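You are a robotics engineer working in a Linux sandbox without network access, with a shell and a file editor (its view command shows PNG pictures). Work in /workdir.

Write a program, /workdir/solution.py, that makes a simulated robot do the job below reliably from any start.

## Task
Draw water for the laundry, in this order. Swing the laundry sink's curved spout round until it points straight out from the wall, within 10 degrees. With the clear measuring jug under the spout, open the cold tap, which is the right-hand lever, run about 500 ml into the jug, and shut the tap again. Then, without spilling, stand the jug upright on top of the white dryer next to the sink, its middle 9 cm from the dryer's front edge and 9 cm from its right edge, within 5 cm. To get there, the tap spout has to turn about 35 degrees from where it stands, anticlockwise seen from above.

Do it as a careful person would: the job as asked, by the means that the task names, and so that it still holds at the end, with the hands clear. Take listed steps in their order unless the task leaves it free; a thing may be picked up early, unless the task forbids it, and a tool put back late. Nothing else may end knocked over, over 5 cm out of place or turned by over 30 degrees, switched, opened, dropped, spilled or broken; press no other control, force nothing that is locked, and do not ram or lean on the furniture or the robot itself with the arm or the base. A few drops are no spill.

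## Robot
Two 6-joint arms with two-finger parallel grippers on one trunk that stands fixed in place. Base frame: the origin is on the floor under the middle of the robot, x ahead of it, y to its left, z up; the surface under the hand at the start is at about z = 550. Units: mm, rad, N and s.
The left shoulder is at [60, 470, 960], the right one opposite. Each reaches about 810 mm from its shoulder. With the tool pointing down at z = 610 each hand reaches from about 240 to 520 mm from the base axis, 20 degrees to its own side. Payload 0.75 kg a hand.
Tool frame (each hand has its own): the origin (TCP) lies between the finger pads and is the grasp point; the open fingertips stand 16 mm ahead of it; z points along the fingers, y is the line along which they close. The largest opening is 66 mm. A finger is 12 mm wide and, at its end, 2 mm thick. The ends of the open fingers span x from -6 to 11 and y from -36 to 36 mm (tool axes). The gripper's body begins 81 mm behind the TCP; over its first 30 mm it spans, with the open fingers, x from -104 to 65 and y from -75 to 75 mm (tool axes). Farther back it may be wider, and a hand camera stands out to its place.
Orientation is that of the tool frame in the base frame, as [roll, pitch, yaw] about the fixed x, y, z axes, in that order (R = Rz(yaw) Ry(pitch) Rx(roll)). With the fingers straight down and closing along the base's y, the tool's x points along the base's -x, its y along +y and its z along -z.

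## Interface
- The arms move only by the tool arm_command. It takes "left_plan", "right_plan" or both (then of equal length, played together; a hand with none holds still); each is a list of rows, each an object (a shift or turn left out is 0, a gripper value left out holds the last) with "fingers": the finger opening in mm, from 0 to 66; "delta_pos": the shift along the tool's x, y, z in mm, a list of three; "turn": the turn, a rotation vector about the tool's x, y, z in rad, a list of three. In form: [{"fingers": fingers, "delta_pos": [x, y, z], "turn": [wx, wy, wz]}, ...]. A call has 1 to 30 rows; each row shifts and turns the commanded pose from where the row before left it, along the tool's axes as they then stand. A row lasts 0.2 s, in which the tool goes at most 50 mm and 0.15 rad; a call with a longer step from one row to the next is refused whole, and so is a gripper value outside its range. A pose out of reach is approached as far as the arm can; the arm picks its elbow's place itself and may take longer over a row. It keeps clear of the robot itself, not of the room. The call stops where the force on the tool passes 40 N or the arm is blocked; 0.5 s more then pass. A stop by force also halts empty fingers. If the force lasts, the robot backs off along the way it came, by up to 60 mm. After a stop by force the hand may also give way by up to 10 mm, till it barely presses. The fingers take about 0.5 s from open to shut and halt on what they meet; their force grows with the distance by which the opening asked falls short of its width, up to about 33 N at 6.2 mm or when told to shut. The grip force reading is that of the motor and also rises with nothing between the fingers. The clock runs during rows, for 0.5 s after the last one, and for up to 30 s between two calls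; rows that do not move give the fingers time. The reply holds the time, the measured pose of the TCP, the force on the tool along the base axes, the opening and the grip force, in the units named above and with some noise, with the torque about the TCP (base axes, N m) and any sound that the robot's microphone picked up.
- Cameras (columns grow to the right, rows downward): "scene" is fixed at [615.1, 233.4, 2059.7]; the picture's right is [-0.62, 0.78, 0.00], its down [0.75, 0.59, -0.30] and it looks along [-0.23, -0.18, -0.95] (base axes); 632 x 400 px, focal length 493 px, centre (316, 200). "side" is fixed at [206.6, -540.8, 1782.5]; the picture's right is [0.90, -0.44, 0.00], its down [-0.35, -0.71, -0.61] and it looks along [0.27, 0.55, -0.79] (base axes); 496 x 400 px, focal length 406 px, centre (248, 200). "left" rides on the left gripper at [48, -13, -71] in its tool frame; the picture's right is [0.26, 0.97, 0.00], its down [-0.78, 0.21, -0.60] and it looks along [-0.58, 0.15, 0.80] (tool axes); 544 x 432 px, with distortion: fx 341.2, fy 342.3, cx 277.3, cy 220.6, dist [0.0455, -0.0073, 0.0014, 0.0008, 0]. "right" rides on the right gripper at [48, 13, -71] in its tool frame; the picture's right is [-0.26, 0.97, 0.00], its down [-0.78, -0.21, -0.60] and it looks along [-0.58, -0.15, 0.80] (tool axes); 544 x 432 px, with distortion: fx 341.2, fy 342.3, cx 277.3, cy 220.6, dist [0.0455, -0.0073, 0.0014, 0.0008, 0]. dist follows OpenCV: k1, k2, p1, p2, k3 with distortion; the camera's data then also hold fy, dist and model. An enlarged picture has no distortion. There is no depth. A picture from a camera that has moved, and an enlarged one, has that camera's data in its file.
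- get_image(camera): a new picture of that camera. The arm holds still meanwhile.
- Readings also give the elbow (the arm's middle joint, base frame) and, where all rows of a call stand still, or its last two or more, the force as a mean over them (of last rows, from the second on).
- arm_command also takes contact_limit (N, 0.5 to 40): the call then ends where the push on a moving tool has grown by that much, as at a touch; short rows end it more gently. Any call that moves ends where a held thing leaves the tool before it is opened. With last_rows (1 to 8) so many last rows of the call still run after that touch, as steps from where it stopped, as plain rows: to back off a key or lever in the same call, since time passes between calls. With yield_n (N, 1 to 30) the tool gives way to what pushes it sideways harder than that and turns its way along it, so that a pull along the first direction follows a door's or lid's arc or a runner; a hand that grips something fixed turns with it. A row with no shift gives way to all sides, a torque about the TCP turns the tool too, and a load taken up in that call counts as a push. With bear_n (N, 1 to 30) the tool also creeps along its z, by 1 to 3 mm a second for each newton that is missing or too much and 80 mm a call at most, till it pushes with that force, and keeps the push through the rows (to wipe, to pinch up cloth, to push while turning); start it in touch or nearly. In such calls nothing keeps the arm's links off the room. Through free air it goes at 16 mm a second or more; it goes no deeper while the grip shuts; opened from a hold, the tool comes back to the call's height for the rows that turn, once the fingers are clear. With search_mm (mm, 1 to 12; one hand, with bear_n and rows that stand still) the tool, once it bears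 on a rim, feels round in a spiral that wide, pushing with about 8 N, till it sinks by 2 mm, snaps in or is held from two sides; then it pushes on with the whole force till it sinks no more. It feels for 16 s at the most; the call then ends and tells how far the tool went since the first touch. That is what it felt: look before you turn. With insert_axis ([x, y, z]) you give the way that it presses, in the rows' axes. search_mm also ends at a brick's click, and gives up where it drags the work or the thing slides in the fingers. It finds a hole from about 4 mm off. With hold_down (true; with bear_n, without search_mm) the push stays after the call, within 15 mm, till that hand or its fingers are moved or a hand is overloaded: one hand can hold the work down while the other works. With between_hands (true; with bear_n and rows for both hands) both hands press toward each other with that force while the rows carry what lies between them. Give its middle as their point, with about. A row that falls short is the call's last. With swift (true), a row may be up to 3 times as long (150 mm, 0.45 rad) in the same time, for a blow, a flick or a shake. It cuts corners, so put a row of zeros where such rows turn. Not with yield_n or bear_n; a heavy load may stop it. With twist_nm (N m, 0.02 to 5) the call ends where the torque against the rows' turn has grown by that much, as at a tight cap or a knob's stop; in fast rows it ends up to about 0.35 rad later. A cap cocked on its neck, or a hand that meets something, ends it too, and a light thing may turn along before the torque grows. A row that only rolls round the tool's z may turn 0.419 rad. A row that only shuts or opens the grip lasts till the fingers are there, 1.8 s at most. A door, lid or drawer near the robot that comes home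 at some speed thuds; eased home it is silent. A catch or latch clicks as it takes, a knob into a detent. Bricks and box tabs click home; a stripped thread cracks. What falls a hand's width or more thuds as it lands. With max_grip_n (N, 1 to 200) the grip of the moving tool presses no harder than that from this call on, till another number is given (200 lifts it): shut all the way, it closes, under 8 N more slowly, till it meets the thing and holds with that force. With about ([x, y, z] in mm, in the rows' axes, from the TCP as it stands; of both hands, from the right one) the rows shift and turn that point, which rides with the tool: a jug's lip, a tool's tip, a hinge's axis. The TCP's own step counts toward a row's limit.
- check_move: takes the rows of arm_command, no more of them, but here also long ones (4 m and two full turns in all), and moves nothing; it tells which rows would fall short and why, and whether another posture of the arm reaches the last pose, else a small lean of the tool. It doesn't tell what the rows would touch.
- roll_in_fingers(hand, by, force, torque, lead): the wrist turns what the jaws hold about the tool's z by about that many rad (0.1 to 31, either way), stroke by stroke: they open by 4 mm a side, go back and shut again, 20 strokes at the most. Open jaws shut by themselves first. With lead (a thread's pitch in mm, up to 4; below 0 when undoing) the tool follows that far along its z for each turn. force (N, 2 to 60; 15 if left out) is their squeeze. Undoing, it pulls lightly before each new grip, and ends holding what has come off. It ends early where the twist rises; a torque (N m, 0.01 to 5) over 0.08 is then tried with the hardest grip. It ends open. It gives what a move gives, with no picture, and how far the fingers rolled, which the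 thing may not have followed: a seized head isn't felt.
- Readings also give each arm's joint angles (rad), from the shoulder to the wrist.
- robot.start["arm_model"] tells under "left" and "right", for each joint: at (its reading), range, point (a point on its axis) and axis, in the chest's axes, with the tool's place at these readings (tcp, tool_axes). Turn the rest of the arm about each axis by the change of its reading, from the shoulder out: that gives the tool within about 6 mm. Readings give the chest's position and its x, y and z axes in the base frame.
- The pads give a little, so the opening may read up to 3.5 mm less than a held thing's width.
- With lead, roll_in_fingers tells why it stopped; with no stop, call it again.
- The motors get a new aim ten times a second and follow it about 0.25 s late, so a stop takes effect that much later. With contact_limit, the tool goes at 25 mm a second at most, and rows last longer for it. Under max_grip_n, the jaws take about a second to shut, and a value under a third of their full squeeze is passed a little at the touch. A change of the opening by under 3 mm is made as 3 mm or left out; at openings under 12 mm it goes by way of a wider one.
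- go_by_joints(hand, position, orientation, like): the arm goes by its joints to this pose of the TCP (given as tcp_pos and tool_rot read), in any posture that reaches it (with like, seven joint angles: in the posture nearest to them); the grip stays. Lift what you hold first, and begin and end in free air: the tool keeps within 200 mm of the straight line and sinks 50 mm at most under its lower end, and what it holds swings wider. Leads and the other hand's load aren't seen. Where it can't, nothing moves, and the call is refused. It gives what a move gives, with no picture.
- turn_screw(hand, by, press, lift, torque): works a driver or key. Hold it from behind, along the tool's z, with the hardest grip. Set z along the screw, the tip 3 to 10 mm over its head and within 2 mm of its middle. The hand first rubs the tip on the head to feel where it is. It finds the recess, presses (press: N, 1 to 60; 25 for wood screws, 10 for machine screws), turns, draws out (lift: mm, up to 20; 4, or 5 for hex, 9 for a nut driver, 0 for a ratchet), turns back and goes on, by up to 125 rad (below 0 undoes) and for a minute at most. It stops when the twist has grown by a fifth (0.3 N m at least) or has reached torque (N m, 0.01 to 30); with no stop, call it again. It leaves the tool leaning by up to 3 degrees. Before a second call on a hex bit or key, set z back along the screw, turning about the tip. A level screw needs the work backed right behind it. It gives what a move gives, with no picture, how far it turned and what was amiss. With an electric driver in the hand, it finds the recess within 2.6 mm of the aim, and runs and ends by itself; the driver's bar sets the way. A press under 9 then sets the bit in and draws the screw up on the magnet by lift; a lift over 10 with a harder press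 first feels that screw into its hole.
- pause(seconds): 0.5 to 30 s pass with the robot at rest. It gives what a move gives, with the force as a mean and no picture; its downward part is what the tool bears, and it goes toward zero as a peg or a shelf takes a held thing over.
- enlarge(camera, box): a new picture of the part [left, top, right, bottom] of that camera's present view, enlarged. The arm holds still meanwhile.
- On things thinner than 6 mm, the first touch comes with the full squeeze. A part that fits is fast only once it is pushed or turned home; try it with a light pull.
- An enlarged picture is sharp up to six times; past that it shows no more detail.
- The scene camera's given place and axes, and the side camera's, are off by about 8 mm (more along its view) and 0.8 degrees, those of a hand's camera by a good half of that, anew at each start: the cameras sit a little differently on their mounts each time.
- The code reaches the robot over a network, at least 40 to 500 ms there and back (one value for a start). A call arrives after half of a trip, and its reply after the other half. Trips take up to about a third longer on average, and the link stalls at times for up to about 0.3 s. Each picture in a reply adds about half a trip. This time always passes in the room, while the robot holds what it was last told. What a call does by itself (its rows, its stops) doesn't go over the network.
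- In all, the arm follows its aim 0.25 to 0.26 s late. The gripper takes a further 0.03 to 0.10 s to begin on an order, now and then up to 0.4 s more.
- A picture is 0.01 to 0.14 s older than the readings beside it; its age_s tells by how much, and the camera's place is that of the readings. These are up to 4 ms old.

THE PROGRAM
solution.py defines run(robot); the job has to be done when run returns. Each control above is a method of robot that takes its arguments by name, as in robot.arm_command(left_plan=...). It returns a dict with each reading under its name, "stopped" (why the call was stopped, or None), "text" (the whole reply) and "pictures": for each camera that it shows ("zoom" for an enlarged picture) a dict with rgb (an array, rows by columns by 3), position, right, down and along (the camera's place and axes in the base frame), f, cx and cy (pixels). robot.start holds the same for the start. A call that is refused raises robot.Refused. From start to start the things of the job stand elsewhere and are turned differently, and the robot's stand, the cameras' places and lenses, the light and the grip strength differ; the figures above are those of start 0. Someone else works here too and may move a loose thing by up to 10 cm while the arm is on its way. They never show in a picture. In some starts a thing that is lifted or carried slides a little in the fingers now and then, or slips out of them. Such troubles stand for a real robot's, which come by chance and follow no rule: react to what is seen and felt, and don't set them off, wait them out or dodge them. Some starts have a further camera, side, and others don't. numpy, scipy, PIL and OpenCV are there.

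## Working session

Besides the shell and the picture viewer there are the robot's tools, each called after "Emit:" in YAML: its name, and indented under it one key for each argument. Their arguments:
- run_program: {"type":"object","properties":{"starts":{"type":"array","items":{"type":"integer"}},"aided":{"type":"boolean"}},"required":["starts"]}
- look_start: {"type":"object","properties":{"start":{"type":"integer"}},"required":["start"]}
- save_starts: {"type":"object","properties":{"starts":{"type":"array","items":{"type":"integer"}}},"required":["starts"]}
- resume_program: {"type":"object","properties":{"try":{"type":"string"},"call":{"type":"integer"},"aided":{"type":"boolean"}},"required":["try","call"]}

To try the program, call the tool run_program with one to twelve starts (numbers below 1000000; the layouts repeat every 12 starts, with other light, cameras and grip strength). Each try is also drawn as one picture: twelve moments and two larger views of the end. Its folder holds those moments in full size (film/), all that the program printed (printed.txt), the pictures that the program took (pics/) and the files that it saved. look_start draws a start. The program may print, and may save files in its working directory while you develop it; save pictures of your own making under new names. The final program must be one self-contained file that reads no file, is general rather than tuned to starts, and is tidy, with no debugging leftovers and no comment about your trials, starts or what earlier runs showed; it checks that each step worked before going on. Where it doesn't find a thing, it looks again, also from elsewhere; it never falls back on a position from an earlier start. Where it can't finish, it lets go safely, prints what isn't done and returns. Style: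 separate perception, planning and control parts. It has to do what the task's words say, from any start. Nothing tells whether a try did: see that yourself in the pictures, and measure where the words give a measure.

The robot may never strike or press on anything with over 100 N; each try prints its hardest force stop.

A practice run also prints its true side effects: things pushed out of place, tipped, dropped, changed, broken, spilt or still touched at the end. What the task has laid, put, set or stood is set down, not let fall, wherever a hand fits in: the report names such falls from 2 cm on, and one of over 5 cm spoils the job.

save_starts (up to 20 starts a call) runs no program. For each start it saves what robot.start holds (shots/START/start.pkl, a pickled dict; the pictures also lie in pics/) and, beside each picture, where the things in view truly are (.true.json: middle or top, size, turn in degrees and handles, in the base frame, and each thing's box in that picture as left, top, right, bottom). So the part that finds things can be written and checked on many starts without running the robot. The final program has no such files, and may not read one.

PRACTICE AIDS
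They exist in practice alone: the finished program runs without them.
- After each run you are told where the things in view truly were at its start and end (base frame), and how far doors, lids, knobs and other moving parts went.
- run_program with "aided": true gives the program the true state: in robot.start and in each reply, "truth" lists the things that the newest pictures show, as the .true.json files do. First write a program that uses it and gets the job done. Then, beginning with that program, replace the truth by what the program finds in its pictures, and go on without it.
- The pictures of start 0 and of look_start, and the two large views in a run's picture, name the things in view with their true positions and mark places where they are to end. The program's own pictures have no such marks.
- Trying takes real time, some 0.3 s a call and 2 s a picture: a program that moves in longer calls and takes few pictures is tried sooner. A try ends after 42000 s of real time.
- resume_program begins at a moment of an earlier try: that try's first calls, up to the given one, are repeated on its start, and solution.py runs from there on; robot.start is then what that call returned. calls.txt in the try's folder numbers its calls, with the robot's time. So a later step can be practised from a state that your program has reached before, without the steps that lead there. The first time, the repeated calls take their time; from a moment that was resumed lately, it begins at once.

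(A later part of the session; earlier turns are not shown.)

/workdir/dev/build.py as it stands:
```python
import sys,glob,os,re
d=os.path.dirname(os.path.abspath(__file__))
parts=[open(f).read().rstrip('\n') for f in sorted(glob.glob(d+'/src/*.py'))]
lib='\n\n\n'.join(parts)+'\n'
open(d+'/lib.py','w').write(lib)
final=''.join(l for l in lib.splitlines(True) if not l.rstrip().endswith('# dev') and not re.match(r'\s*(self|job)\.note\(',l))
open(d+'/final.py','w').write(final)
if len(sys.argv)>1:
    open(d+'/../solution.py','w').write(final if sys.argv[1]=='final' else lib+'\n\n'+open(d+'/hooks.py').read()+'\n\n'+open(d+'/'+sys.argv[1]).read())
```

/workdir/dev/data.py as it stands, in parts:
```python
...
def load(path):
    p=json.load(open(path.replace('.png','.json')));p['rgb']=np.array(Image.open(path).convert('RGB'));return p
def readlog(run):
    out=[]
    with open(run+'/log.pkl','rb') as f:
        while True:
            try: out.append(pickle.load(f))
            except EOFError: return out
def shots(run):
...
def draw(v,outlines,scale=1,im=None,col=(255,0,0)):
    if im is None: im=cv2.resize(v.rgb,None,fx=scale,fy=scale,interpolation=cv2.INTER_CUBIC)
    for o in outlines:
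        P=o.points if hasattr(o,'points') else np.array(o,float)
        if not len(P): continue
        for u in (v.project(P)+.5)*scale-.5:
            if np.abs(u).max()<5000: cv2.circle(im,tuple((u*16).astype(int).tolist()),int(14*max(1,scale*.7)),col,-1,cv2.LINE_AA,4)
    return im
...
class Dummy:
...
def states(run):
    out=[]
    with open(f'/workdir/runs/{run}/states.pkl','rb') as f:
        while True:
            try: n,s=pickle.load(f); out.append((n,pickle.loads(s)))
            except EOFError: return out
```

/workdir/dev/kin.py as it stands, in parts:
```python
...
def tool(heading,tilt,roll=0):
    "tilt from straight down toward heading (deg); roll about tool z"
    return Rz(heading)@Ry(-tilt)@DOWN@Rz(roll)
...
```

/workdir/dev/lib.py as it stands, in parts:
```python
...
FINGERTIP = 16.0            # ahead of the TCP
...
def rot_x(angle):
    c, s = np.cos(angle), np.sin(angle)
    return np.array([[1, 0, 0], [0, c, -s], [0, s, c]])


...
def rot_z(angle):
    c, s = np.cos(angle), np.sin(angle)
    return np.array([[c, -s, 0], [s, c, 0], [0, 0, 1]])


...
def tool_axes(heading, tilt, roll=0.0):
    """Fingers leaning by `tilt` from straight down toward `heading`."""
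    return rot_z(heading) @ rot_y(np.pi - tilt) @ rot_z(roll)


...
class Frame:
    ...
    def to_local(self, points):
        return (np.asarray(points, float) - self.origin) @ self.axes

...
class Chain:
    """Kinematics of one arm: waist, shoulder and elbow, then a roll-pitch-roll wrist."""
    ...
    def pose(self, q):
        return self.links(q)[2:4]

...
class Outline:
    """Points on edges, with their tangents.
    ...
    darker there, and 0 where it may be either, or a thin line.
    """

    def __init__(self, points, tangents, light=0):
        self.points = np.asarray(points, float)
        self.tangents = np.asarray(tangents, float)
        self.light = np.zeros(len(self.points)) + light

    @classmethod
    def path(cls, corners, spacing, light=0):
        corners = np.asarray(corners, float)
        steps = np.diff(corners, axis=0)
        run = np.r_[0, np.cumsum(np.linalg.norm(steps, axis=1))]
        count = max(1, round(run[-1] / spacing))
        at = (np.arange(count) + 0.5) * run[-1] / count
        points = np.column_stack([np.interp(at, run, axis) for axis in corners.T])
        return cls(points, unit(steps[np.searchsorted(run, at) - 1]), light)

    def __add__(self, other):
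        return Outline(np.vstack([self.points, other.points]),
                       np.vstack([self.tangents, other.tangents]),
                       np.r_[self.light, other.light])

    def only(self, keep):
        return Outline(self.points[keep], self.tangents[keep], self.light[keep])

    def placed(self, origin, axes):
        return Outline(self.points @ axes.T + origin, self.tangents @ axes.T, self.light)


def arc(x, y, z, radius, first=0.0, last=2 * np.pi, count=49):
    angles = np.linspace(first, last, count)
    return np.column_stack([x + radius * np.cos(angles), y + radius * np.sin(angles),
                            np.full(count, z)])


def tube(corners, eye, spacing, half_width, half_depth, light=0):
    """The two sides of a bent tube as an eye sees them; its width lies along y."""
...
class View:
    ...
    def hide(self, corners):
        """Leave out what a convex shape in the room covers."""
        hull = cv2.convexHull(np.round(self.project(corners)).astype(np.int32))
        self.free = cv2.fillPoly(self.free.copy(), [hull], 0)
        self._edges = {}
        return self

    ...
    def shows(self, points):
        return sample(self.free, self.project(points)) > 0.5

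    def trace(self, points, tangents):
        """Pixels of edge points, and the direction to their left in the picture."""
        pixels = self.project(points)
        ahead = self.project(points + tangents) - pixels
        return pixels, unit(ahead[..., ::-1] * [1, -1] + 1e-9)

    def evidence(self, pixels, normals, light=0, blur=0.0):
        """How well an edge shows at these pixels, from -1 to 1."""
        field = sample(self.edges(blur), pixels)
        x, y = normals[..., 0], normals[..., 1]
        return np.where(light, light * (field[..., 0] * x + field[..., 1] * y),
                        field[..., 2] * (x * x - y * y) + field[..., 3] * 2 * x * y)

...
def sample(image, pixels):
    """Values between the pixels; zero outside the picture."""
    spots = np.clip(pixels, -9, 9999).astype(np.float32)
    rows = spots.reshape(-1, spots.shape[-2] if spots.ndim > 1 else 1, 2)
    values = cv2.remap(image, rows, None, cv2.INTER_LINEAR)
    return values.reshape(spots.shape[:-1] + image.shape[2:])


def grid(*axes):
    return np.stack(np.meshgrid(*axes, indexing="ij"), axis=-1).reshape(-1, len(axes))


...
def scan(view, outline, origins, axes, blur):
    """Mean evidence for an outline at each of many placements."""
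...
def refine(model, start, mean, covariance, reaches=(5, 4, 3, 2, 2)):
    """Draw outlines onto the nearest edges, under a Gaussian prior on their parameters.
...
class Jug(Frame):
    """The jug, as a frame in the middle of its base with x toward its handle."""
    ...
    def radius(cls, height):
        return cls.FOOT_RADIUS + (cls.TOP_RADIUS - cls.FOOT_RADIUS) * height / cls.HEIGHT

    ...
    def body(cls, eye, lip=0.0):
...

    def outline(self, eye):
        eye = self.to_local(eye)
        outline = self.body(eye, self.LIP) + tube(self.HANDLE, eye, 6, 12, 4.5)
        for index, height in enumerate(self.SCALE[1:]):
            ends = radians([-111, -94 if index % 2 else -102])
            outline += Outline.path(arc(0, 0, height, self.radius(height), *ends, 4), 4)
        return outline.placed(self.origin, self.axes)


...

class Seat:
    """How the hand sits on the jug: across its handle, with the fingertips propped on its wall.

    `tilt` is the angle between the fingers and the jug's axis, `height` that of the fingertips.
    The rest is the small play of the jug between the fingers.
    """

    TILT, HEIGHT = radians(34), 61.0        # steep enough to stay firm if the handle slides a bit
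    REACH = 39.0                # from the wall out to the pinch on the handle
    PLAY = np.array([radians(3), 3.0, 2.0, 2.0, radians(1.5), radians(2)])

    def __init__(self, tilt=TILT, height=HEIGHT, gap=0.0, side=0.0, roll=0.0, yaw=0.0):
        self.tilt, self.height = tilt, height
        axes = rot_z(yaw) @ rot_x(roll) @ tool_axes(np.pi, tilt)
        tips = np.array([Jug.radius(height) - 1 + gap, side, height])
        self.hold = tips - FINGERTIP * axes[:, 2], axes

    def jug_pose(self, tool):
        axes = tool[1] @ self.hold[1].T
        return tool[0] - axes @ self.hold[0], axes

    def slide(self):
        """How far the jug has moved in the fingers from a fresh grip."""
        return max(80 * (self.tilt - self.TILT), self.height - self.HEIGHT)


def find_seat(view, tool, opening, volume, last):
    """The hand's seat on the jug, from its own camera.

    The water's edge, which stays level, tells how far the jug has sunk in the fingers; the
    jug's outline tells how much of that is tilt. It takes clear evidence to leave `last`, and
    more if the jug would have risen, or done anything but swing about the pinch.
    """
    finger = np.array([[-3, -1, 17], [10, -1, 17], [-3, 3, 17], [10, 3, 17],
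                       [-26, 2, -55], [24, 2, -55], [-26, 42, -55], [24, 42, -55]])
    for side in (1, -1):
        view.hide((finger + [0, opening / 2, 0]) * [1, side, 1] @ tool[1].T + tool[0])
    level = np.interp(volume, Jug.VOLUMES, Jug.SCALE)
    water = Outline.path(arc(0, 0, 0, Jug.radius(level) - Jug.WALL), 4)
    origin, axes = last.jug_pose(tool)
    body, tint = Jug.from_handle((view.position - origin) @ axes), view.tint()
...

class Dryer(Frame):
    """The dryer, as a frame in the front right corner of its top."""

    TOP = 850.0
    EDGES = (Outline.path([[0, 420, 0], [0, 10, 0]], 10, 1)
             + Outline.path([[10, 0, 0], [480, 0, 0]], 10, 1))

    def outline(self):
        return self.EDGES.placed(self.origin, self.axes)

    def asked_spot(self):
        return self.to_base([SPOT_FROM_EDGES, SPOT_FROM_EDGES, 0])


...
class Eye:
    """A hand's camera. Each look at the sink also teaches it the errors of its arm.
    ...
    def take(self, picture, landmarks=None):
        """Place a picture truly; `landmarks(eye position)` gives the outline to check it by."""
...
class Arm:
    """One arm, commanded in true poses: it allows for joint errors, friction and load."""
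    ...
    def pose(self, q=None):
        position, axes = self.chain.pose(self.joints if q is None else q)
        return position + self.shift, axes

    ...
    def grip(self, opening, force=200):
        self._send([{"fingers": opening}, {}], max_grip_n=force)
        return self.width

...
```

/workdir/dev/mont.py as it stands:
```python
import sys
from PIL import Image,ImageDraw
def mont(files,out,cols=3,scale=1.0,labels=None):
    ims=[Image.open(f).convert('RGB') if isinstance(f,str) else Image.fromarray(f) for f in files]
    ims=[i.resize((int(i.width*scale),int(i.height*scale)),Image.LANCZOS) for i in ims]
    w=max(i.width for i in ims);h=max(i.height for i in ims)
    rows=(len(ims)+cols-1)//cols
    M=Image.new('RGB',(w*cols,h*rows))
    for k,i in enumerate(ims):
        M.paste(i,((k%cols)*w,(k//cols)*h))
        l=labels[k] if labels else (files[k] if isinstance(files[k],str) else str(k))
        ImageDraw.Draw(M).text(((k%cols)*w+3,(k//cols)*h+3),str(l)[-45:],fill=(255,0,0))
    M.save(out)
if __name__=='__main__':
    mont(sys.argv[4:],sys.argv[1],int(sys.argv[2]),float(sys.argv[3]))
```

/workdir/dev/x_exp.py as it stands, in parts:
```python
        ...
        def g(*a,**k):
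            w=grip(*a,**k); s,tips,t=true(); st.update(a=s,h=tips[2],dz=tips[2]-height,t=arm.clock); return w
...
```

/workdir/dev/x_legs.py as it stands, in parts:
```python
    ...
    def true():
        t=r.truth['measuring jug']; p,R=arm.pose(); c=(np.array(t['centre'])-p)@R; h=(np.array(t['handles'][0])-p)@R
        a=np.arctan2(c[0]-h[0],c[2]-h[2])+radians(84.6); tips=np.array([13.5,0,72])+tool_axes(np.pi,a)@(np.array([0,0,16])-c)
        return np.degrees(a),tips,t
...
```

```bash
cd /workdir/dev; cat > seats2.py <<'E'
"every in-hand picture of the steep-grip runs, with the true seat (as a change since the grip)"
from data import *
def raw(t,pose):
    p,R=pose; c=(np.array(t['centre'])-p)@R; h=(np.array(t['handles'][0])-p)@R
    a=np.arctan2(c[0]-h[0],c[2]-h[2])+radians(84.6); tips=np.array([13.5,0,72])+tool_axes(np.pi,a)@(np.array([0,0,16])-c)
    return np.array([np.degrees(a),tips[2],tips[0]])
def collect(run):
    st,S=shots('/workdir/runs/'+run); ST={}
    for n,s in states(run): ST.setdefault(n,s)
    notes={int(l.split()[1][1:]):l for l in open(f'/workdir/runs/{run}/notes.txt') if l.split()[2]=='seat'}
    grips=[(n,q) for n,tag,name,k,q in readlog('/workdir/runs/'+run) if name=='arm_command' and k.get('right_plan',[{}])[0].get('fingers')==0 and any(t['name']=='measuring jug' for t in q.get('truth',[]))]
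    out=[];r=Dummy(st)
    for s in S:
        if s['n'] in notes and s['cam']=='right' and 'measuring jug' in s['truth']:
            A=Arm(r,'right');E=Eye(r,A);state=ST[s['n']];A.__dict__.update(state['arm']);E.__dict__.update(state['eye'])
            if not 6<A.width<30: continue
            gn,q=[g for g in grips if g[0]<s['n']][-1]
            t0=[t for t in q['truth'] if t['name']=='measuring jug'][0]
            base=raw(t0,A.pose(np.array(q['right_joint angles'])[Chain.JOINTS]+A.offset))
            if abs(base[0]-34)>5: continue
            now=raw(s['truth']['measuring jug'],A.pose()); true=now-base+[34,61,53]; true[2]-=Jug.radius(true[1])-1
            out.append(dict(run=run,n=s['n'],grip=gn,w0=q['right_gripper_width'],file=s['file'],A=A,E=E,tool=A.pose(),width=A.width,volume=state['job']['volume'],true=true,lean=s['truth']['measuring jug']['tilt'],foot=s['truth']['measuring jug']['foot_top_z'][0],gf=s['read']['right_finger_force']))
    return out
def view(c): return c['E'].take(load(c['file']))
def all_seats(pats=('03[2-47-9]*','0[4-9]*')):
    return [c for p in pats for d in sorted(glob.glob('/workdir/runs/'+p)) if os.path.exists(d+'/states.pkl') for c in collect(os.path.basename(d))]
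if __name__=='__main__':
    C=all_seats(); print(len(C)); last=None
    for c in C:
        if last is None or np.abs(c['true']-last).max()>4 : print(c['run'],c['n'],c['true'],'w',c['width'],'w0',c['w0'],'gf',c['gf'],'lean',c['lean'],'foot',c['foot']); last=c['true']
E
python3 seats2.py
```

```text
271
032_start106 118 [34.7 95.7  0.4] w 14.7 w0 12.9 gf 25.1 lean 1 foot 549.0
032_start106 171 [33.5 60.7 -0.1] w 12.9 w0 12.9 gf 25.4 lean 1 foot 587.0
032_start106 216 [ 63.8 127.7   2.2] w 20.4 w0 12.9 gf 24.9 lean 20 foot 665.0
032_start106 218 [ 75.3 128.4   2.4] w 20.4 w0 12.9 gf 25.5 lean 24 foot 553.0
032_start106 254 [33.6 62.  -0. ] w 12.9 w0 12.9 gf 24.5 lean 1 foot 585.0
032_start106 258 [33.8 57.2  0.6] w 12.9 w0 12.9 gf 25.2 lean 12 foot 971.0
032_start106 262 [39.2 61.7  6.1] w 13.8 w0 12.9 gf 24.6 lean 2 foot 949.0
032_start111 135 [33.9 61.1 -0.6] w 13.2 w0 13.2 gf 21.2 lean 0 foot 584.0
032_start111 141 [36.8 61.9  8.7] w 13.4 w0 13.2 gf 21.5 lean 2 foot 931.0
032_start111 143 [36.7 62.  14.7] w 13.4 w0 13.2 gf 20.9 lean 2 foot 918.0
032_start13 145 [34.  60.   0.9] w 13.0 w0 13.0 gf 30.8 lean 1 foot 582.0
032_start13 230 [38.2 66.5 -2.7] w 13.4 w0 13.0 gf 30.7 lean 3 foot 759.0
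032_start13 234 [43.7 70.7  0.1] w 13.9 w0 13.0 gf 31.0 lean 7 foot 940.0
034_start106 123 [33.6 60.3  0.7] w 12.9 w0 12.9 gf 24.9 lean 0 foot 586.0
034_start106 129 [33.8 56.7  5.3] w 12.9 w0 12.9 gf 24.3 lean 0 foot 930.0
034_start106 135 [34.  59.8  1. ] w 12.9 w0 12.9 gf 24.9 lean 0 foot 929.0
034_start106 137 [38.1 64.8  2.5] w 13.5 w0 12.9 gf 25.3 lean 4 foot 708.0
034_start106 175 [ 33.9 107.3  -0.4] w 16.8 w0 12.9 gf 24.8 lean 0 foot 550.0
034_start106 177 [ 39.5 107.6  -0.5] w 16.8 w0 12.9 gf 25.1 lean 5 foot 712.0
034_start106 183 [ 42.2 105.    4.6] w 16.8 w0 12.9 gf 24.7 lean 5 foot 917.0
034_start106 187 [ 43.  107.2  -1. ] w 16.8 w0 12.9 gf 24.8 lean 4 foot 931.0
034_start106 191 [ 48.5 111.4   0.6] w 16.8 w0 12.9 gf 25.6 lean 11 foot 565.0
034_start106 226 [33.7 61.2  0.4] w 12.9 w0 12.9 gf 24.8 lean 1 foot 586.0
034_start106 228 [ 87.6 145.3  23.9] w 21.9 w0 12.9 gf 25.5 lean 53 foot 580.0
034_start106 230 [104.6 145.9  24.4] w 21.9 w0 12.9 gf 25.0 lean 43 foot 904.0
034_start106 234 [115.1 143.   31.1] w 21.6 w0 12.9 gf 24.7 lean 46 foot 888.0
034_start106 238 [119.2 148.6  29.3] w 21.9 w0 12.9 gf 25.1 lean 43 foot 901.0
034_start106 242 [143.7 154.4  36.9] w 21.6 w0 12.9 gf 25.3 lean 68 foot 553.0
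037_start106 129 [33.6 61.5  0. ] w 12.9 w0 12.9 gf 25.3 lean 1 foot 586.0
037_start106 132 [ 81.8 132.9  11.9] w 20.4 w0 12.9 gf 7.7 lean 48 foot 595.0
037_start106 134 [109.8 134.1  21.1] w 19.5 w0 12.9 gf 5.6 lean 68 foot 562.0
037_start13 146 [ 34.3 100.7   0.6] w 15.7 w0 13.0 gf 0.1 lean 0 foot 550.0
037_start13 187 [33.7 61.  -0.8] w 13.0 w0 13.0 gf 30.8 lean 1 foot 584.0
037_start13 195 [41.  68.5  3.7] w 13.8 w0 13.0 gf 31.3 lean 4 foot 904.0
037_start13 198 [42.3 69.7 -0.7] w 13.9 w0 13.0 gf 31.3 lean 2 foot 926.0
037_start13 239 [34.7 61.6 -0.3] w 13.0 w0 13.0 gf 31.4 lean 2 foot 578.0
037_start13 247 [40.  65.5  3.5] w 13.6 w0 13.0 gf 30.5 lean 5 foot 900.0
037_start13 290 [33.9 61.5 -0.3] w 13.0 w0 13.0 gf 31.2 lean 1 foot 583.0
037_start13 298 [34.3 61.3  4.3] w 13.0 w0 13.0 gf 30.9 lean 0 foot 917.0
037_start13 303 [37.9 66.5 -0.2] w 13.4 w0 13.0 gf 31.4 lean 1 foot 719.0
037_start13 341 [33.6 60.4  0.2] w 12.8 w0 13.0 gf 31.4 lean 1 foot 582.0
037_start13 349 [35.8 62.1  4.4] w 13.1 w0 13.0 gf 30.7 lean 1 foot 915.0
037_start13 393 [33.5 61.9 -0.3] w 13.0 w0 13.0 gf 31.2 lean 1 foot 582.0
037_start13 399 [37.6 63.9  3.3] w 13.4 w0 13.0 gf 30.8 lean 0 foot 926.0
037_start13 444 [33.5 60.6  0.9] w 13.0 w0 13.0 gf 31.0 lean 1 foot 583.0
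037_start13 446 [ 95.6 108.8  25.9] w 20.6 w0 13.0 gf 31.3 lean 61 foot 593.0
037_start13 448 [121.3 112.9  24.7] w 20.5 w0 13.0 gf 31.3 lean 79 foot 558.0
038_start106 132 [33.9 60.5 -0.3] w 12.9 w0 12.9 gf 25.3 lean 0 foot 568.0
038_start106 190 [33.6 83.3  4.1] w 14.7 w0 12.9 gf 0.0 lean 0 foot 550.0
038_start106 192 [34.1 88.6  1.1] w 13.5 w0 12.9 gf 25.3 lean 0 foot 550.0
038_start106 245 [33.9 62.4 -1.4] w 12.9 w0 12.9 gf 24.8 lean 0 foot 566.0
038_start106 654 [32.9 56.8  2.9] w 12.9 w0 12.9 gf 24.6 lean 0 foot 750.0
038_start106 656 [36.9 65.7 -0.5] w 12.9 w0 12.9 gf 25.0 lean 3 foot 576.0
038_start13 141 [34.  60.9 -0.5] w 13.0 w0 12.8 gf 31.2 lean 1 foot 563.0
038_start13 162 [36.7 65.3 -2.5] w 13.1 w0 12.8 gf 30.7 lean 1 foot 598.0
038_start13 200 [34.5 60.9  0.4] w 13.0 w0 13.0 gf 30.8 lean 2 foot 549.0
038_start13 270 [26.6 74.3  0.5] w 12.8 w0 12.8 gf 30.8 lean 0 foot 550.0
038_start13 333 [34.5 60.2  1.1] w 12.8 w0 12.8 gf 30.6 lean 2 foot 549.0
038_start13 354 [38.7 66.4  1.6] w 13.4 w0 12.8 gf 30.9 lean 6 foot 571.0
038_start13 392 [34.6 61.1  0.6] w 13.0 w0 13.0 gf 31.6 lean 2 foot 549.0
038_start13 413 [39.4 66.7 -0.9] w 13.6 w0 13.0 gf 30.6 lean 5 foot 563.0
038_start13 452 [33.9 60.7  0.1] w 13.0 w0 13.0 gf 30.9 lean 2 foot 549.0
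038_start13 468 [ 76.2 115.3   5.6] w 17.9 w0 13.0 gf 30.3 lean 42 foot 614.0
038_start13 482 [ 84.7 118.9   3.8] w 17.9 w0 13.0 gf 30.9 lean 46 foot 530.0
038_start13 484 [ 91.8 115.9  -0.4] w 16.3 w0 13.0 gf 31.5 lean 51 foot 528.0
038_start13 486 [ 96.2 115.1  -0.1] w 16.0 w0 13.0 gf 31.3 lean 53 foot 527.0
```

```bash
cd /workdir/dev; cat > t32.py <<'E'
from seats2 import *
import pickle
want=[('032_start13',145),('032_start111',135),('038_start106',192),('034_start106',175),('032_start106',216),('038_start13',468),('037_start106',132),('037_start13',446),('034_start106',228)]
ims=[];labs=[]
for run,n in want:
    c=[c for c in collect(run) if c['n']==n][0]; v=view(c); t=c['true']
    o,ax=Seat(radians(t[0]),t[1],t[2]).jug_pose(c['tool']); eye=(v.position-o)@ax
    out=Jug.body(eye,Jug.LIP)+tube(Jug.HANDLE,eye,5,11.3,4.5)
    ims.append(draw(v,[out.placed(o,ax)])); labs.append(f"{run[:3]} {n} {t} w{c['width']}")
mont(ims,'m.png',3,0.9,labs)
E
python3 t32.py
```

```text
(no output)
```

View /workdir/dev/m.png

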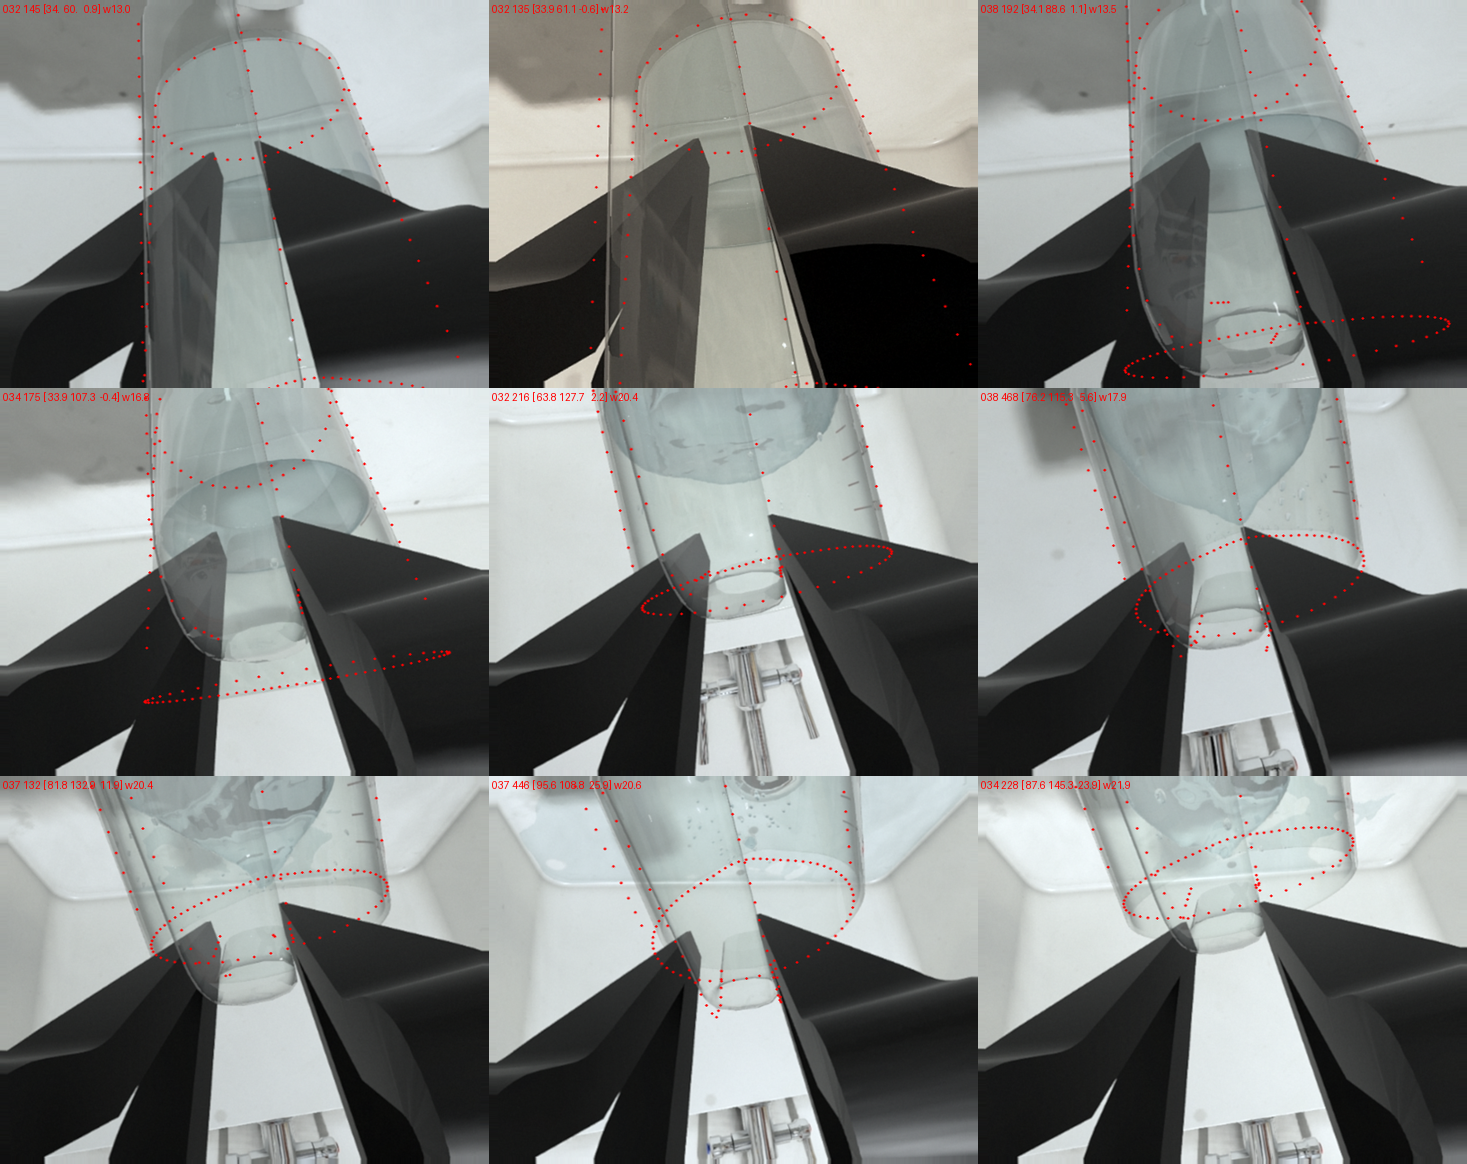

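```bash
cd /workdir/dev; cat > t33.py <<'E'
from seats2 import *
C=all_seats()
bar=Outline.path(Jug.HANDLE,2).points
def depth(t,half=4.5):
    p,R=Seat(radians(t[0]),t[1],t[2]).hold
    x,_,z=((bar-p)@R).T; d=16-z
    ok=(x>-3-0.33*d-half)&(x<10+0.19*d+half)&(d>-half)
    return d[ok].min() if ok.any() else np.nan
last=None;X=[]
for c in C:
    if c['gf']<5: continue
    if last is None or np.abs(c['true']-last).max()>4 or abs(c['width']-lw)>.3:
        last=c['true']; lw=c['width']; t=c['true'].copy()
        if c['width']<17.5: t[2]=0
        X.append((depth(t),c['width']-c['w0']+12.9,*t))
X=np.array(X); X=X[np.argsort(X[:,0])]
for x in X[:34]: print(x)
print(X[34:,0].round(),X[34:,1])
E
python3 t33.py
```

```text
[ -4.1  21.9  87.6 145.3  23.9]
[ -4.   21.6 115.1 143.   31.1]
[ -3.8  19.5 109.8 134.1  21.1]
[ -3.   21.9 104.6 145.9  24.4]
[ -2.5  20.4  81.8 132.9  11.9]
[  4.4  20.4  75.3 128.4   2.4]
[  4.4  21.9 119.2 148.6  29.3]
[  5.7  20.4  63.8 127.7   2.2]
[ 11.5  20.4 121.3 112.9  24.7]
[ 12.7  20.5  95.6 108.8  25.9]
[ 19.6  17.8  84.7 118.9   3.8]
[ 19.9  16.8  48.5 111.4   0. ]
[ 20.6  17.8  76.2 115.3   5.6]
[ 24.3  16.8  43.  107.2   0. ]
[ 24.7  16.8  39.5 107.6   0. ]
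[ 26.   16.8  33.9 107.3   0. ]
[ 26.2  16.8  42.2 105.    0. ]
[ 29.4  16.4  35.2 103.    0. ]
[ 31.2  16.2  91.8 115.9   0. ]
[34.  15.  37.5 96.9  0. ]
[ 34.5  15.9  96.2 115.1   0. ]
[ 34.7  15.6  99.  114.9   0. ]
[35.8 14.7 34.7 95.7  0. ]
[39.  13.5 39.4 66.7  0. ]
[39.2 13.8 42.3 69.7  0. ]
[39.6 13.7 41.3 68.7  0. ]
[39.6 13.7 41.  68.5  0. ]
[39.9 13.8 39.2 61.7  0. ]
[40.  13.5 38.1 64.8  0. ]
[40.2 13.5 40.  65.5  0. ]
[40.3 13.3 38.2 66.5  0. ]
[40.4 13.3 37.6 64.1  0. ]
[40.4 12.9 36.9 65.7  0. ]
[40.7 13.5 36.8 65.3  0. ]
[41. 41. 41. 41. 41. 41. 41. 42. 42. 42. 42. 42. 42. 42. 42. 42. 42. 43. 43. 43. 43. 43. 43. 43. 43. 43. 43. 43. 43. 43. 44. 44. 44. 44. 44. 44. 44. 46. 48. nan] [13.2 13.4 13.5 13.3 13.5 13.  13.5 13.2 12.9 13.1 13.5 12.9 13.1 12.9 12.9 12.9 12.9 12.9 12.9 12.9 12.9 12.9 12.9 12.9 12.9 12.9 12.9 12.9 12.9 13.1 12.9 12.6 12.9 12.9 12.9 12.7 12.9 11.9 12.9
 21.6]
```

```bash
cd /workdir/dev; cp -r src src_v4; python3 - <<'E'
p='src/30_things.py'; s=open(p).read()
a=s.index('    @classmethod\n    def from_handle'); b=s.index('    def outline(self, eye):\n        eye = self.to_local(eye)')
s=s[:a]+'''    @classmethod
    def from_handle(cls, eye):
        """What an eye close behind the handle sees."""
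        body = cls.body(eye, cls.LIP)
        far = (body.points[:, 2] > 2 * cls.BOTTOM) | (body.points[:, 0] < 10)
        root = arc(0, 0, 0, 1, count=25)[:, [2, 0, 1]] * [0, 11, 4.3] + [58.5, 0, 132]
        return (body.only(far) + Outline.path(arc(0, 0, cls.BOTTOM, cls.FOOT_RADIUS, 1.5, 4.8), 5)
                + Outline.path(root, 2.5) + tube(cls.HANDLE[-2:] - [1, 0, 0], eye, 5, 11.3, 4.5))

'''+s[b:]
a=s.index('class Seat:'); b=s.index('class Dryer')
s=s[:a]+'''class Seat:
    """How the hand sits on the jug: across its handle, with the fingertips propped on its wall.

    `tilt` is the angle between the fingers and the jug's axis, `height` that of the fingertips,
    and `gap` how far they have come off the wall. The rest is the jug's small play between them.
    """

    TILT, HEIGHT = radians(34), 61.0        # steep enough to stay firm if the handle slides a bit
    PLAY = np.array([radians(3), 3.0, 2.0, 2.0, radians(1.5), radians(2)])
    BAR = Outline.path(Jug.HANDLE, 2).points

    def __init__(self, tilt=TILT, height=HEIGHT, gap=0.0, side=0.0, roll=0.0, yaw=0.0):
        self.tilt, self.height, self.gap = tilt, height, gap
        axes = rot_z(yaw) @ rot_x(roll) @ tool_axes(np.pi, tilt)
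        tips = np.array([Jug.radius(height) - 1 + gap, side, height])
        self.hold = tips - FINGERTIP * axes[:, 2], axes

    def jug_pose(self, tool):
        axes = tool[1] @ self.hold[1].T
        return tool[0] - axes @ self.hold[0], axes

    def opening(self):
        """What the fingers read: they flare, so the nearer their tips the handle is, the more."""
        across, _, along = ((self.BAR - self.hold[0]) @ self.hold[1]).T
        depth = FINGERTIP - along
        between = (depth > -5) & (across > -7.5 - 0.33 * depth) & (across < 14.5 + 0.19 * depth)
        return 21.3 - 0.19 * depth[between].min(initial=200)

    def slide(self):
        """How far the jug has moved in the fingers from a fresh grip."""
        return max(80 * (self.tilt - self.TILT), self.height - self.HEIGHT)


SEATS = grid(radians(np.arange(28, 130, 2.5)), np.arange(55, 150, 2.0), np.arange(0, 33, 4.0))
OPENINGS = np.array([Seat(*seat).opening() for seat in SEATS])


def find_seat(view, tool, opening, volume, last):
    """The hand's seat on the jug, from its own camera and from how wide the fingers stand.

    The jug's foot and the water's edge, which stays level, tell the tilt and the height. It takes
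    clear evidence to leave `last`.
    """
    finger = np.array([[-3, -1, 17], [10, -1, 17], [-3, 3, 17], [10, 3, 17],
                       [-26, 2, -55], [24, 2, -55], [-26, 42, -55], [24, 42, -55]])
    for side in (1, -1):
        view.hide((finger + [0, opening / 2, 0]) * [1, side, 1] @ tool[1].T + tool[0])
    level = np.interp(volume, Jug.VOLUMES, Jug.SCALE)
    water = Outline.path(arc(0, 0, 0, Jug.radius(level) - Jug.WALL), 4)
    origin, axes = last.jug_pose(tool)
    body, tint = Jug.from_handle((view.position - origin) @ axes), view.tint()

    def outline(seat):
        origin, axes = Seat(*seat).jug_pose(tool)
        return body.placed(origin, axes) + water.placed(origin + level * axes[:, 2], np.eye(3))

    def model(seat, guess):
        return [(view, outline(seat).only(view.shows(outline(guess).points)))]

    def scores_of(seats, openings, blur):
        origins, axes = map(np.array, zip(*(Seat(*seat).jug_pose(tool) for seat in seats)))
        pixels, inward = view.trace(water.points + (origins + level * axes[:, :, 2])[:, None],
                                    water.tangents)
        inside, outside = pixels + inward, pixels - 6 * inward
        seen = (sample(view.free, inside) > 0.9) & (sample(view.free, outside) > 0.9)
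        contrast = np.clip((sample(tint, inside) - sample(tint, outside)) / 0.04, -1, 1)
        edge = (view.evidence(pixels, inward, blur=blur) + 0.5 * contrast * seen).mean(axis=1)
        moved = np.hypot(Jug.FOOT_RADIUS * (seats[:, 0] - last.tilt), seats[:, 1] - last.height)
        unlikely = np.tanh(moved / 14) + W[1]*((openings - opening) / 1.5) ** 2
        return scan(view, body, origins, axes, blur) + W[2] * edge - W[0] * unlikely

    fits = (np.abs(OPENINGS - opening) < 2) & ((SEATS[:, 2] == 0) | (opening > 17.5))
    seats, starts = SEATS[fits], [[last.tilt, last.height, last.gap]]
    scores = scores_of(seats, OPENINGS[fits], 2.5)
    for _ in range(6):
        starts.append(seats[scores.argmax()])
        scores[np.all(np.abs(seats - starts[-1]) < [radians(6), 6, 6], axis=1)] = -np.inf
    found = np.array([refine(model, start, start, np.diag(Seat.PLAY ** 2), (9, 6, 4, 3, 2))[0]
                      for start in np.pad(starts, ((0, 0), (0, 3)))])
    scores = scores_of(found, np.array([Seat(*seat[:3]).opening() for seat in found]), 0.0)
    DBG[:]=zip(scores,found)  # dev
    find_seat.score = scores.max()  # dev
    return Seat(*found[scores.argmax(), :3])
DBG=[]; W=[0.04,1,0.6]  # dev


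'''+s[b:]
open(p,'w').write(s)
E
python3 build.py; cat > t34.py <<'E'
from seats2 import *
import lib,time
from multiprocessing import Pool
def one(run):
    out=[];g=None
    for c in collect(run):
        if c['grip']!=g: last=Seat(); g=c['grip']
        t0=time.process_time(); s=find_seat(view(c),c['tool'],c['width'],c['volume'],last); last=s
        out.append((run,c['n'],c['true'],np.array([np.degrees(s.tilt),s.height,s.gap]),c['width'],c['lean'],time.process_time()-t0,[(round(a,3),np.r_[np.degrees(b[0]),b[1:3]].round().tolist()) for a,b in sorted(DBG,key=lambda x:-x[0])[:3]]))
    return out
if __name__=='__main__':
    if len(sys.argv)>1: lib.W[:]=eval(sys.argv[1])
    runs=[os.path.basename(d) for p in ('03[2-47-9]*','0[4-9]*') for d in sorted(glob.glob('/workdir/runs/'+p)) if os.path.exists(d+'/states.pkl')]
    R=sum(Pool(8).map(one,runs),[])
    E=np.array([r[3]-r[2] for r in R]); firm=np.array([r[4]<14.3 for r in R])
    print(len(R),'firm mean',E[firm].mean(0),'sd',E[firm].std(0),'time',max(r[6] for r in R),np.mean([r[6] for r in R]))
    for r,e in zip(R,E):
        if abs(e[0])>5 or abs(e[1])>7: print(r[0],r[1],'true',r[2],'got',r[3],'w',r[4],'lean',r[5],r[7] if len(sys.argv)>2 else '')
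E
nproc; time python3 t34.py | head -70
```

```text
2
271 firm mean [-2.7 26.3 -0.3] sd [2.9 6.7 2.1] time 1.1140551930000004 0.28651539587453884
032_start106 214 true [34.4 61.3 -0.4] got [33.5 81.1  1.1] w 12.9 lean 1 
032_start106 218 true [ 75.3 128.4   2.4] got [ 67.7 123.8   4.3] w 20.4 lean 24 
032_start106 254 true [33.6 62.  -0. ] got [34.1 83.9  0.6] w 12.9 lean 1 
032_start106 256 true [33.8 60.4  1.1] got [33.7 85.8  0.3] w 12.9 lean 0 
032_start106 262 true [39.2 61.7  6.1] got [35.7 96.8  0.6] w 13.8 lean 2 
032_start106 264 true [38.7 62.2  6.7] got [36.6 93.9 -1.4] w 13.5 lean 1 
032_start111 135 true [33.9 61.1 -0.6] got [30.1 91.2  0.6] w 13.2 lean 0 
032_start111 137 true [36.8 64.1 -0.1] got [33.1 90.6 -0.3] w 13.4 lean 3 
032_start111 139 true [37.1 64.4 -0.2] got [32.8 92.9 -0.3] w 13.4 lean 2 
032_start111 141 true [36.8 61.9  8.7] got [31.4 85.5  0.8] w 13.4 lean 2 
032_start111 143 true [36.7 62.  14.7] got [34.5 90.9  2.3] w 13.4 lean 2 
032_start111 145 true [36.2 60.7 16.7] got [35.4 91.3  0. ] w 13.4 lean 2 
032_start13 145 true [34.  60.   0.9] got [31.1 89.2  0.3] w 13.0 lean 1 
032_start13 147 true [34.5 60.6 -1.4] got [33.8 87.4 -0. ] w 13.0 lean 0 
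032_start13 149 true [33.2 61.3  0.3] got [34.2 87.4  0.4] w 13.0 lean 3 
032_start13 186 true [33.9 60.8  0.5] got [29.  86.2  1.3] w 12.8 lean 1 
032_start13 188 true [34.  61.9 -0.6] got [30.2 84.7  1.2] w 12.8 lean 9 
032_start13 228 true [33.2 60.   2. ] got [28.6 95.2  0.7] w 13.0 lean 0 
032_start13 230 true [38.2 66.5 -2.7] got [33.6 96.8 -0.6] w 13.4 lean 3 
032_start13 232 true [41.3 68.7 -1.9] got [40.  91.1 -0.6] w 13.8 lean 3 
032_start13 234 true [43.7 70.7  0.1] got [37.8 90.5 -0.5] w 13.9 lean 7 
032_start13 236 true [44.1 72.   0.6] got [41.2 98.3  0.9] w 13.9 lean 3 
032_start13 238 true [43.7 69.8  0.5] got [44.  88.3 -0.2] w 13.9 lean 7 
034_start106 123 true [33.6 60.3  0.7] got [28.9 91.2  0.7] w 12.9 lean 0 
034_start106 125 true [34.1 60.4  0.4] got [30.8 89.2 -0.3] w 12.9 lean 0 
034_start106 127 true [33.7 57.7  2. ] got [31.  86.7  0.1] w 12.9 lean 0 
034_start106 129 true [33.8 56.7  5.3] got [30.  85.1  1.5] w 12.9 lean 0 
034_start106 131 true [33.4 56.7  7.4] got [28.5 93.9  1.2] w 12.9 lean 0 
034_start106 133 true [33.7 57.7  3.4] got [29.6 86.8 -0. ] w 12.9 lean 0 
034_start106 135 true [34.  59.8  1. ] got [30.3 87.5  0.2] w 12.9 lean 0 
034_start106 137 true [38.1 64.8  2.5] got [36.6 87.9  0.5] w 13.5 lean 4 
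034_start106 139 true [38.4 65.7  0.8] got [36.1 88.9  0.7] w 13.5 lean 2 
034_start106 226 true [33.7 61.2  0.4] got [29.5 88.2  0.6] w 12.9 lean 1 
034_start106 228 true [ 87.6 145.3  23.9] got [ 60.2 137.1  32.5] w 21.9 lean 53 
034_start106 230 true [104.6 145.9  24.4] got [113.  128.6  30.2] w 21.9 lean 43 
034_start106 234 true [115.1 143.   31.1] got [ 32.3 112.4  32.5] w 21.6 lean 46 
034_start106 236 true [116.6 145.5  29.7] got [ 36.2 100.1  33.9] w 21.9 lean 42 
034_start106 238 true [119.2 148.6  29.3] got [120.5 141.   28.5] w 21.9 lean 43 
034_start106 240 true [119.9 149.6  30.5] got [ 55.3 141.2  31.5] w 21.9 lean 43 
034_start106 242 true [143.7 154.4  36.9] got [45.7 91.  32. ] w 21.6 lean 68 
037_start106 129 true [33.6 61.5  0. ] got [30.7 88.1  0.3] w 12.9 lean 1 
037_start106 132 true [ 81.8 132.9  11.9] got [ 83.1 125.5   8.7] w 20.4 lean 48 
037_start106 134 true [109.8 134.1  21.1] got [112.6 105.7  26. ] w 19.5 lean 68 
037_start13 187 true [33.7 61.  -0.8] got [31.1 86.8 -0.3] w 13.0 lean 1 
037_start13 189 true [36.7 63.  -0.8] got [33.8 90.  -0.9] w 13.4 lean 3 
037_start13 191 true [37.4 64.  -0.3] got [34.2 91.7 -1.3] w 13.3 lean 0 
037_start13 193 true [36.9 63.5  2.6] got [30.8 89.3 -0.7] w 13.3 lean 1 
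037_start13 195 true [41.  68.5  3.7] got [33.7 92.3  0.5] w 13.8 lean 4 
037_start13 198 true [42.3 69.7 -0.7] got [41.9 91.4  0.2] w 13.9 lean 2 
037_start13 200 true [43.1 69.8 -0.7] got [42.4 91.   0.7] w 13.9 lean 2 
037_start13 202 true [43.  71.1 -0.7] got [42.6 89.8  1.7] w 13.9 lean 2 
037_start13 239 true [34.7 61.6 -0.3] got [32.  87.4 -0.2] w 13.0 lean 2 
037_start13 241 true [35.8 61.1 -0.6] got [31.6 89.8  0.1] w 13.0 lean 1 
037_start13 243 true [35.1 60.4  0. ] got [31.2 91.8  0.1] w 13.0 lean 1 
037_start13 245 true [34.6 60.2  3.5] got [31.4 91.3  0.9] w 13.0 lean 1 
037_start13 247 true [40.  65.5  3.5] got [32.7 96.7  1.5] w 13.6 lean 5 
037_start13 250 true [38.1 64.6  0.5] got [35.  93.  -2.4] w 13.4 lean 3 
037_start13 252 true [38.5 66.2  0.2] got [35.7 92.6 -1.2] w 13.4 lean 3 
037_start13 254 true [38.1 65.9  1.1] got [33.8 96.5  0.8] w 13.4 lean 3 
037_start13 290 true [33.9 61.5 -0.3] got [29.6 90.1 -0.1] w 13.0 lean 1 
037_start13 292 true [33.8 59.6 -0.2] got [29.  89.5 -0.2] w 13.0 lean 0 
037_start13 294 true [34.3 59.4  0.9] got [29.7 89.3 -0.4] w 13.0 lean 0 
037_start13 296 true [34.5 60.1  3.1] got [29.7 88.5  0.2] w 13.0 lean 0 
037_start13 298 true [34.3 61.3  4.3] got [30.1 90.8  1.8] w 13.0 lean 0 
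037_start13 301 true [37.6 64.1  1. ] got [35.6 89.5 -0.8] w 13.4 lean 4 
037_start13 303 true [37.9 66.5 -0.2] got [35.  92.8 -0.6] w 13.4 lean 1 
037_start13 305 true [37.5 67.   0.2] got [33.6 95.  -0.6] w 13.4 lean 1 
037_start13 341 true [33.6 60.4  0.2] got [30.2 87.6  0.9] w 12.8 lean 1 
037_start13 343 true [35.7 62.2  0.3] got [34.1 88.2 -0.7] w 13.1 lean 2 Traceback (most recent call last):
  File "/workdir/dev/t34.py", line 18, in <module>
    if abs(e[0])>5 or abs(e[1])>7: print(r[0],r[1],'true',r[2],'got',r[3],'w',r[4],'lean',r[5],r[7] if len(sys.argv)>2 else '')
                                   ~~~~~^^^^^^^^^^^^^^^^^^^^^^^^^^^^^^^^^^^^^^^^^^^^^^^^^^^^^^^^^^^^^^^^^^^^^^^^^^^^^^^^^^^^^^^
BrokenPipeError: [Errno 32] Broken pipe

real	0m42.132s
user	1m14.334s
sys	0m6.227s
```

```bash
cd /workdir/dev; cat > t32.py <<'E'
from seats2 import *
want=eval(sys.argv[1])
ims=[];labs=[]
for run,n in want:
    c=[c for c in collect(run) if c['n']==n][0]; v=view(c); t=c['true']
    s=find_seat(v,c['tool'],c['width'],c['volume'],Seat()); im=None
    print(run,n,t,[(round(a,3),np.r_[np.degrees(b[0]),b[1:4],np.degrees(b[4:])].round().tolist()) for a,b in sorted(DBG,key=lambda x:-x[0])])
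    for seat,col in ((Seat(radians(t[0]),t[1],t[2]),(0,160,0)),(Seat(*max(DBG,key=lambda x:x[0])[1]),(255,0,0))):
        o,ax=seat.jug_pose(c['tool']); eye=(v.position-o)@ax; level=np.interp(c['volume'], Jug.VOLUMES, Jug.SCALE)
        water=Outline.path(arc(0,0,0,Jug.radius(level)-Jug.WALL),4).placed(o+level*ax[:,2],np.eye(3))
        im=draw(v,[Jug.from_handle(eye).placed(o,ax),water],im=im,col=col)
    im[v.free<.5]//=2
    ims.append(im); labs.append(f"{run[:3]} {n} {t} w{c['width']}")
mont(ims,'m.png',3,0.9,labs)
E
python3 t32.py "[('032_start111',135),('034_start106',129),('037_start13',293-1)]"
```

```text
032_start111 135 [33.9 61.1 -0.6] [(np.float64(0.158), [30.0, 91.0, 1.0, -0.0, -1.0, -0.0]), (np.float64(0.157), [36.0, 83.0, 1.0, -1.0, 0.0, 1.0]), (np.float64(0.149), [31.0, 88.0, 1.0, -0.0, -0.0, 0.0]), (np.float64(0.112), [36.0, 79.0, 1.0, -1.0, 0.0, 1.0]), (np.float64(0.11), [33.0, 64.0, 1.0, -0.0, 0.0, -0.0]), (np.float64(0.104), [34.0, 63.0, 1.0, -0.0, 0.0, 0.0]), (np.float64(0.089), [36.0, 72.0, 1.0, -1.0, 2.0, 1.0])]
034_start106 129 [33.8 56.7  5.3] [(np.float64(0.159), [28.0, 60.0, 2.0, -0.0, -1.0, -1.0]), (np.float64(0.143), [30.0, 85.0, 1.0, -1.0, 0.0, 0.0]), (np.float64(0.134), [32.0, 81.0, 1.0, -1.0, 1.0, 1.0]), (np.float64(0.121), [33.0, 56.0, 2.0, -1.0, 0.0, 0.0]), (np.float64(0.113), [57.0, 85.0, 1.0, -1.0, 1.0, -1.0]), (np.float64(0.091), [35.0, 61.0, 2.0, -1.0, 0.0, 1.0]), (np.float64(0.088), [40.0, 59.0, 2.0, -2.0, 1.0, 1.0])]
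037_start13 292 [33.8 59.6 -0.2] [(np.float64(0.226), [52.0, 91.0, -0.0, -0.0, -1.0, 0.0]), (np.float64(0.215), [29.0, 89.0, -0.0, -1.0, -1.0, 1.0]), (np.float64(0.2), [30.0, 87.0, -0.0, -0.0, -0.0, 0.0]), (np.float64(0.195), [50.0, 99.0, 1.0, -1.0, 0.0, 1.0]), (np.float64(0.192), [57.0, 87.0, 2.0, -1.0, 2.0, 0.0]), (np.float64(0.157), [33.0, 79.0, 0.0, -1.0, 1.0, 2.0]), (np.float64(0.094), [35.0, 61.0, 1.0, -1.0, 1.0, 1.0])]
```

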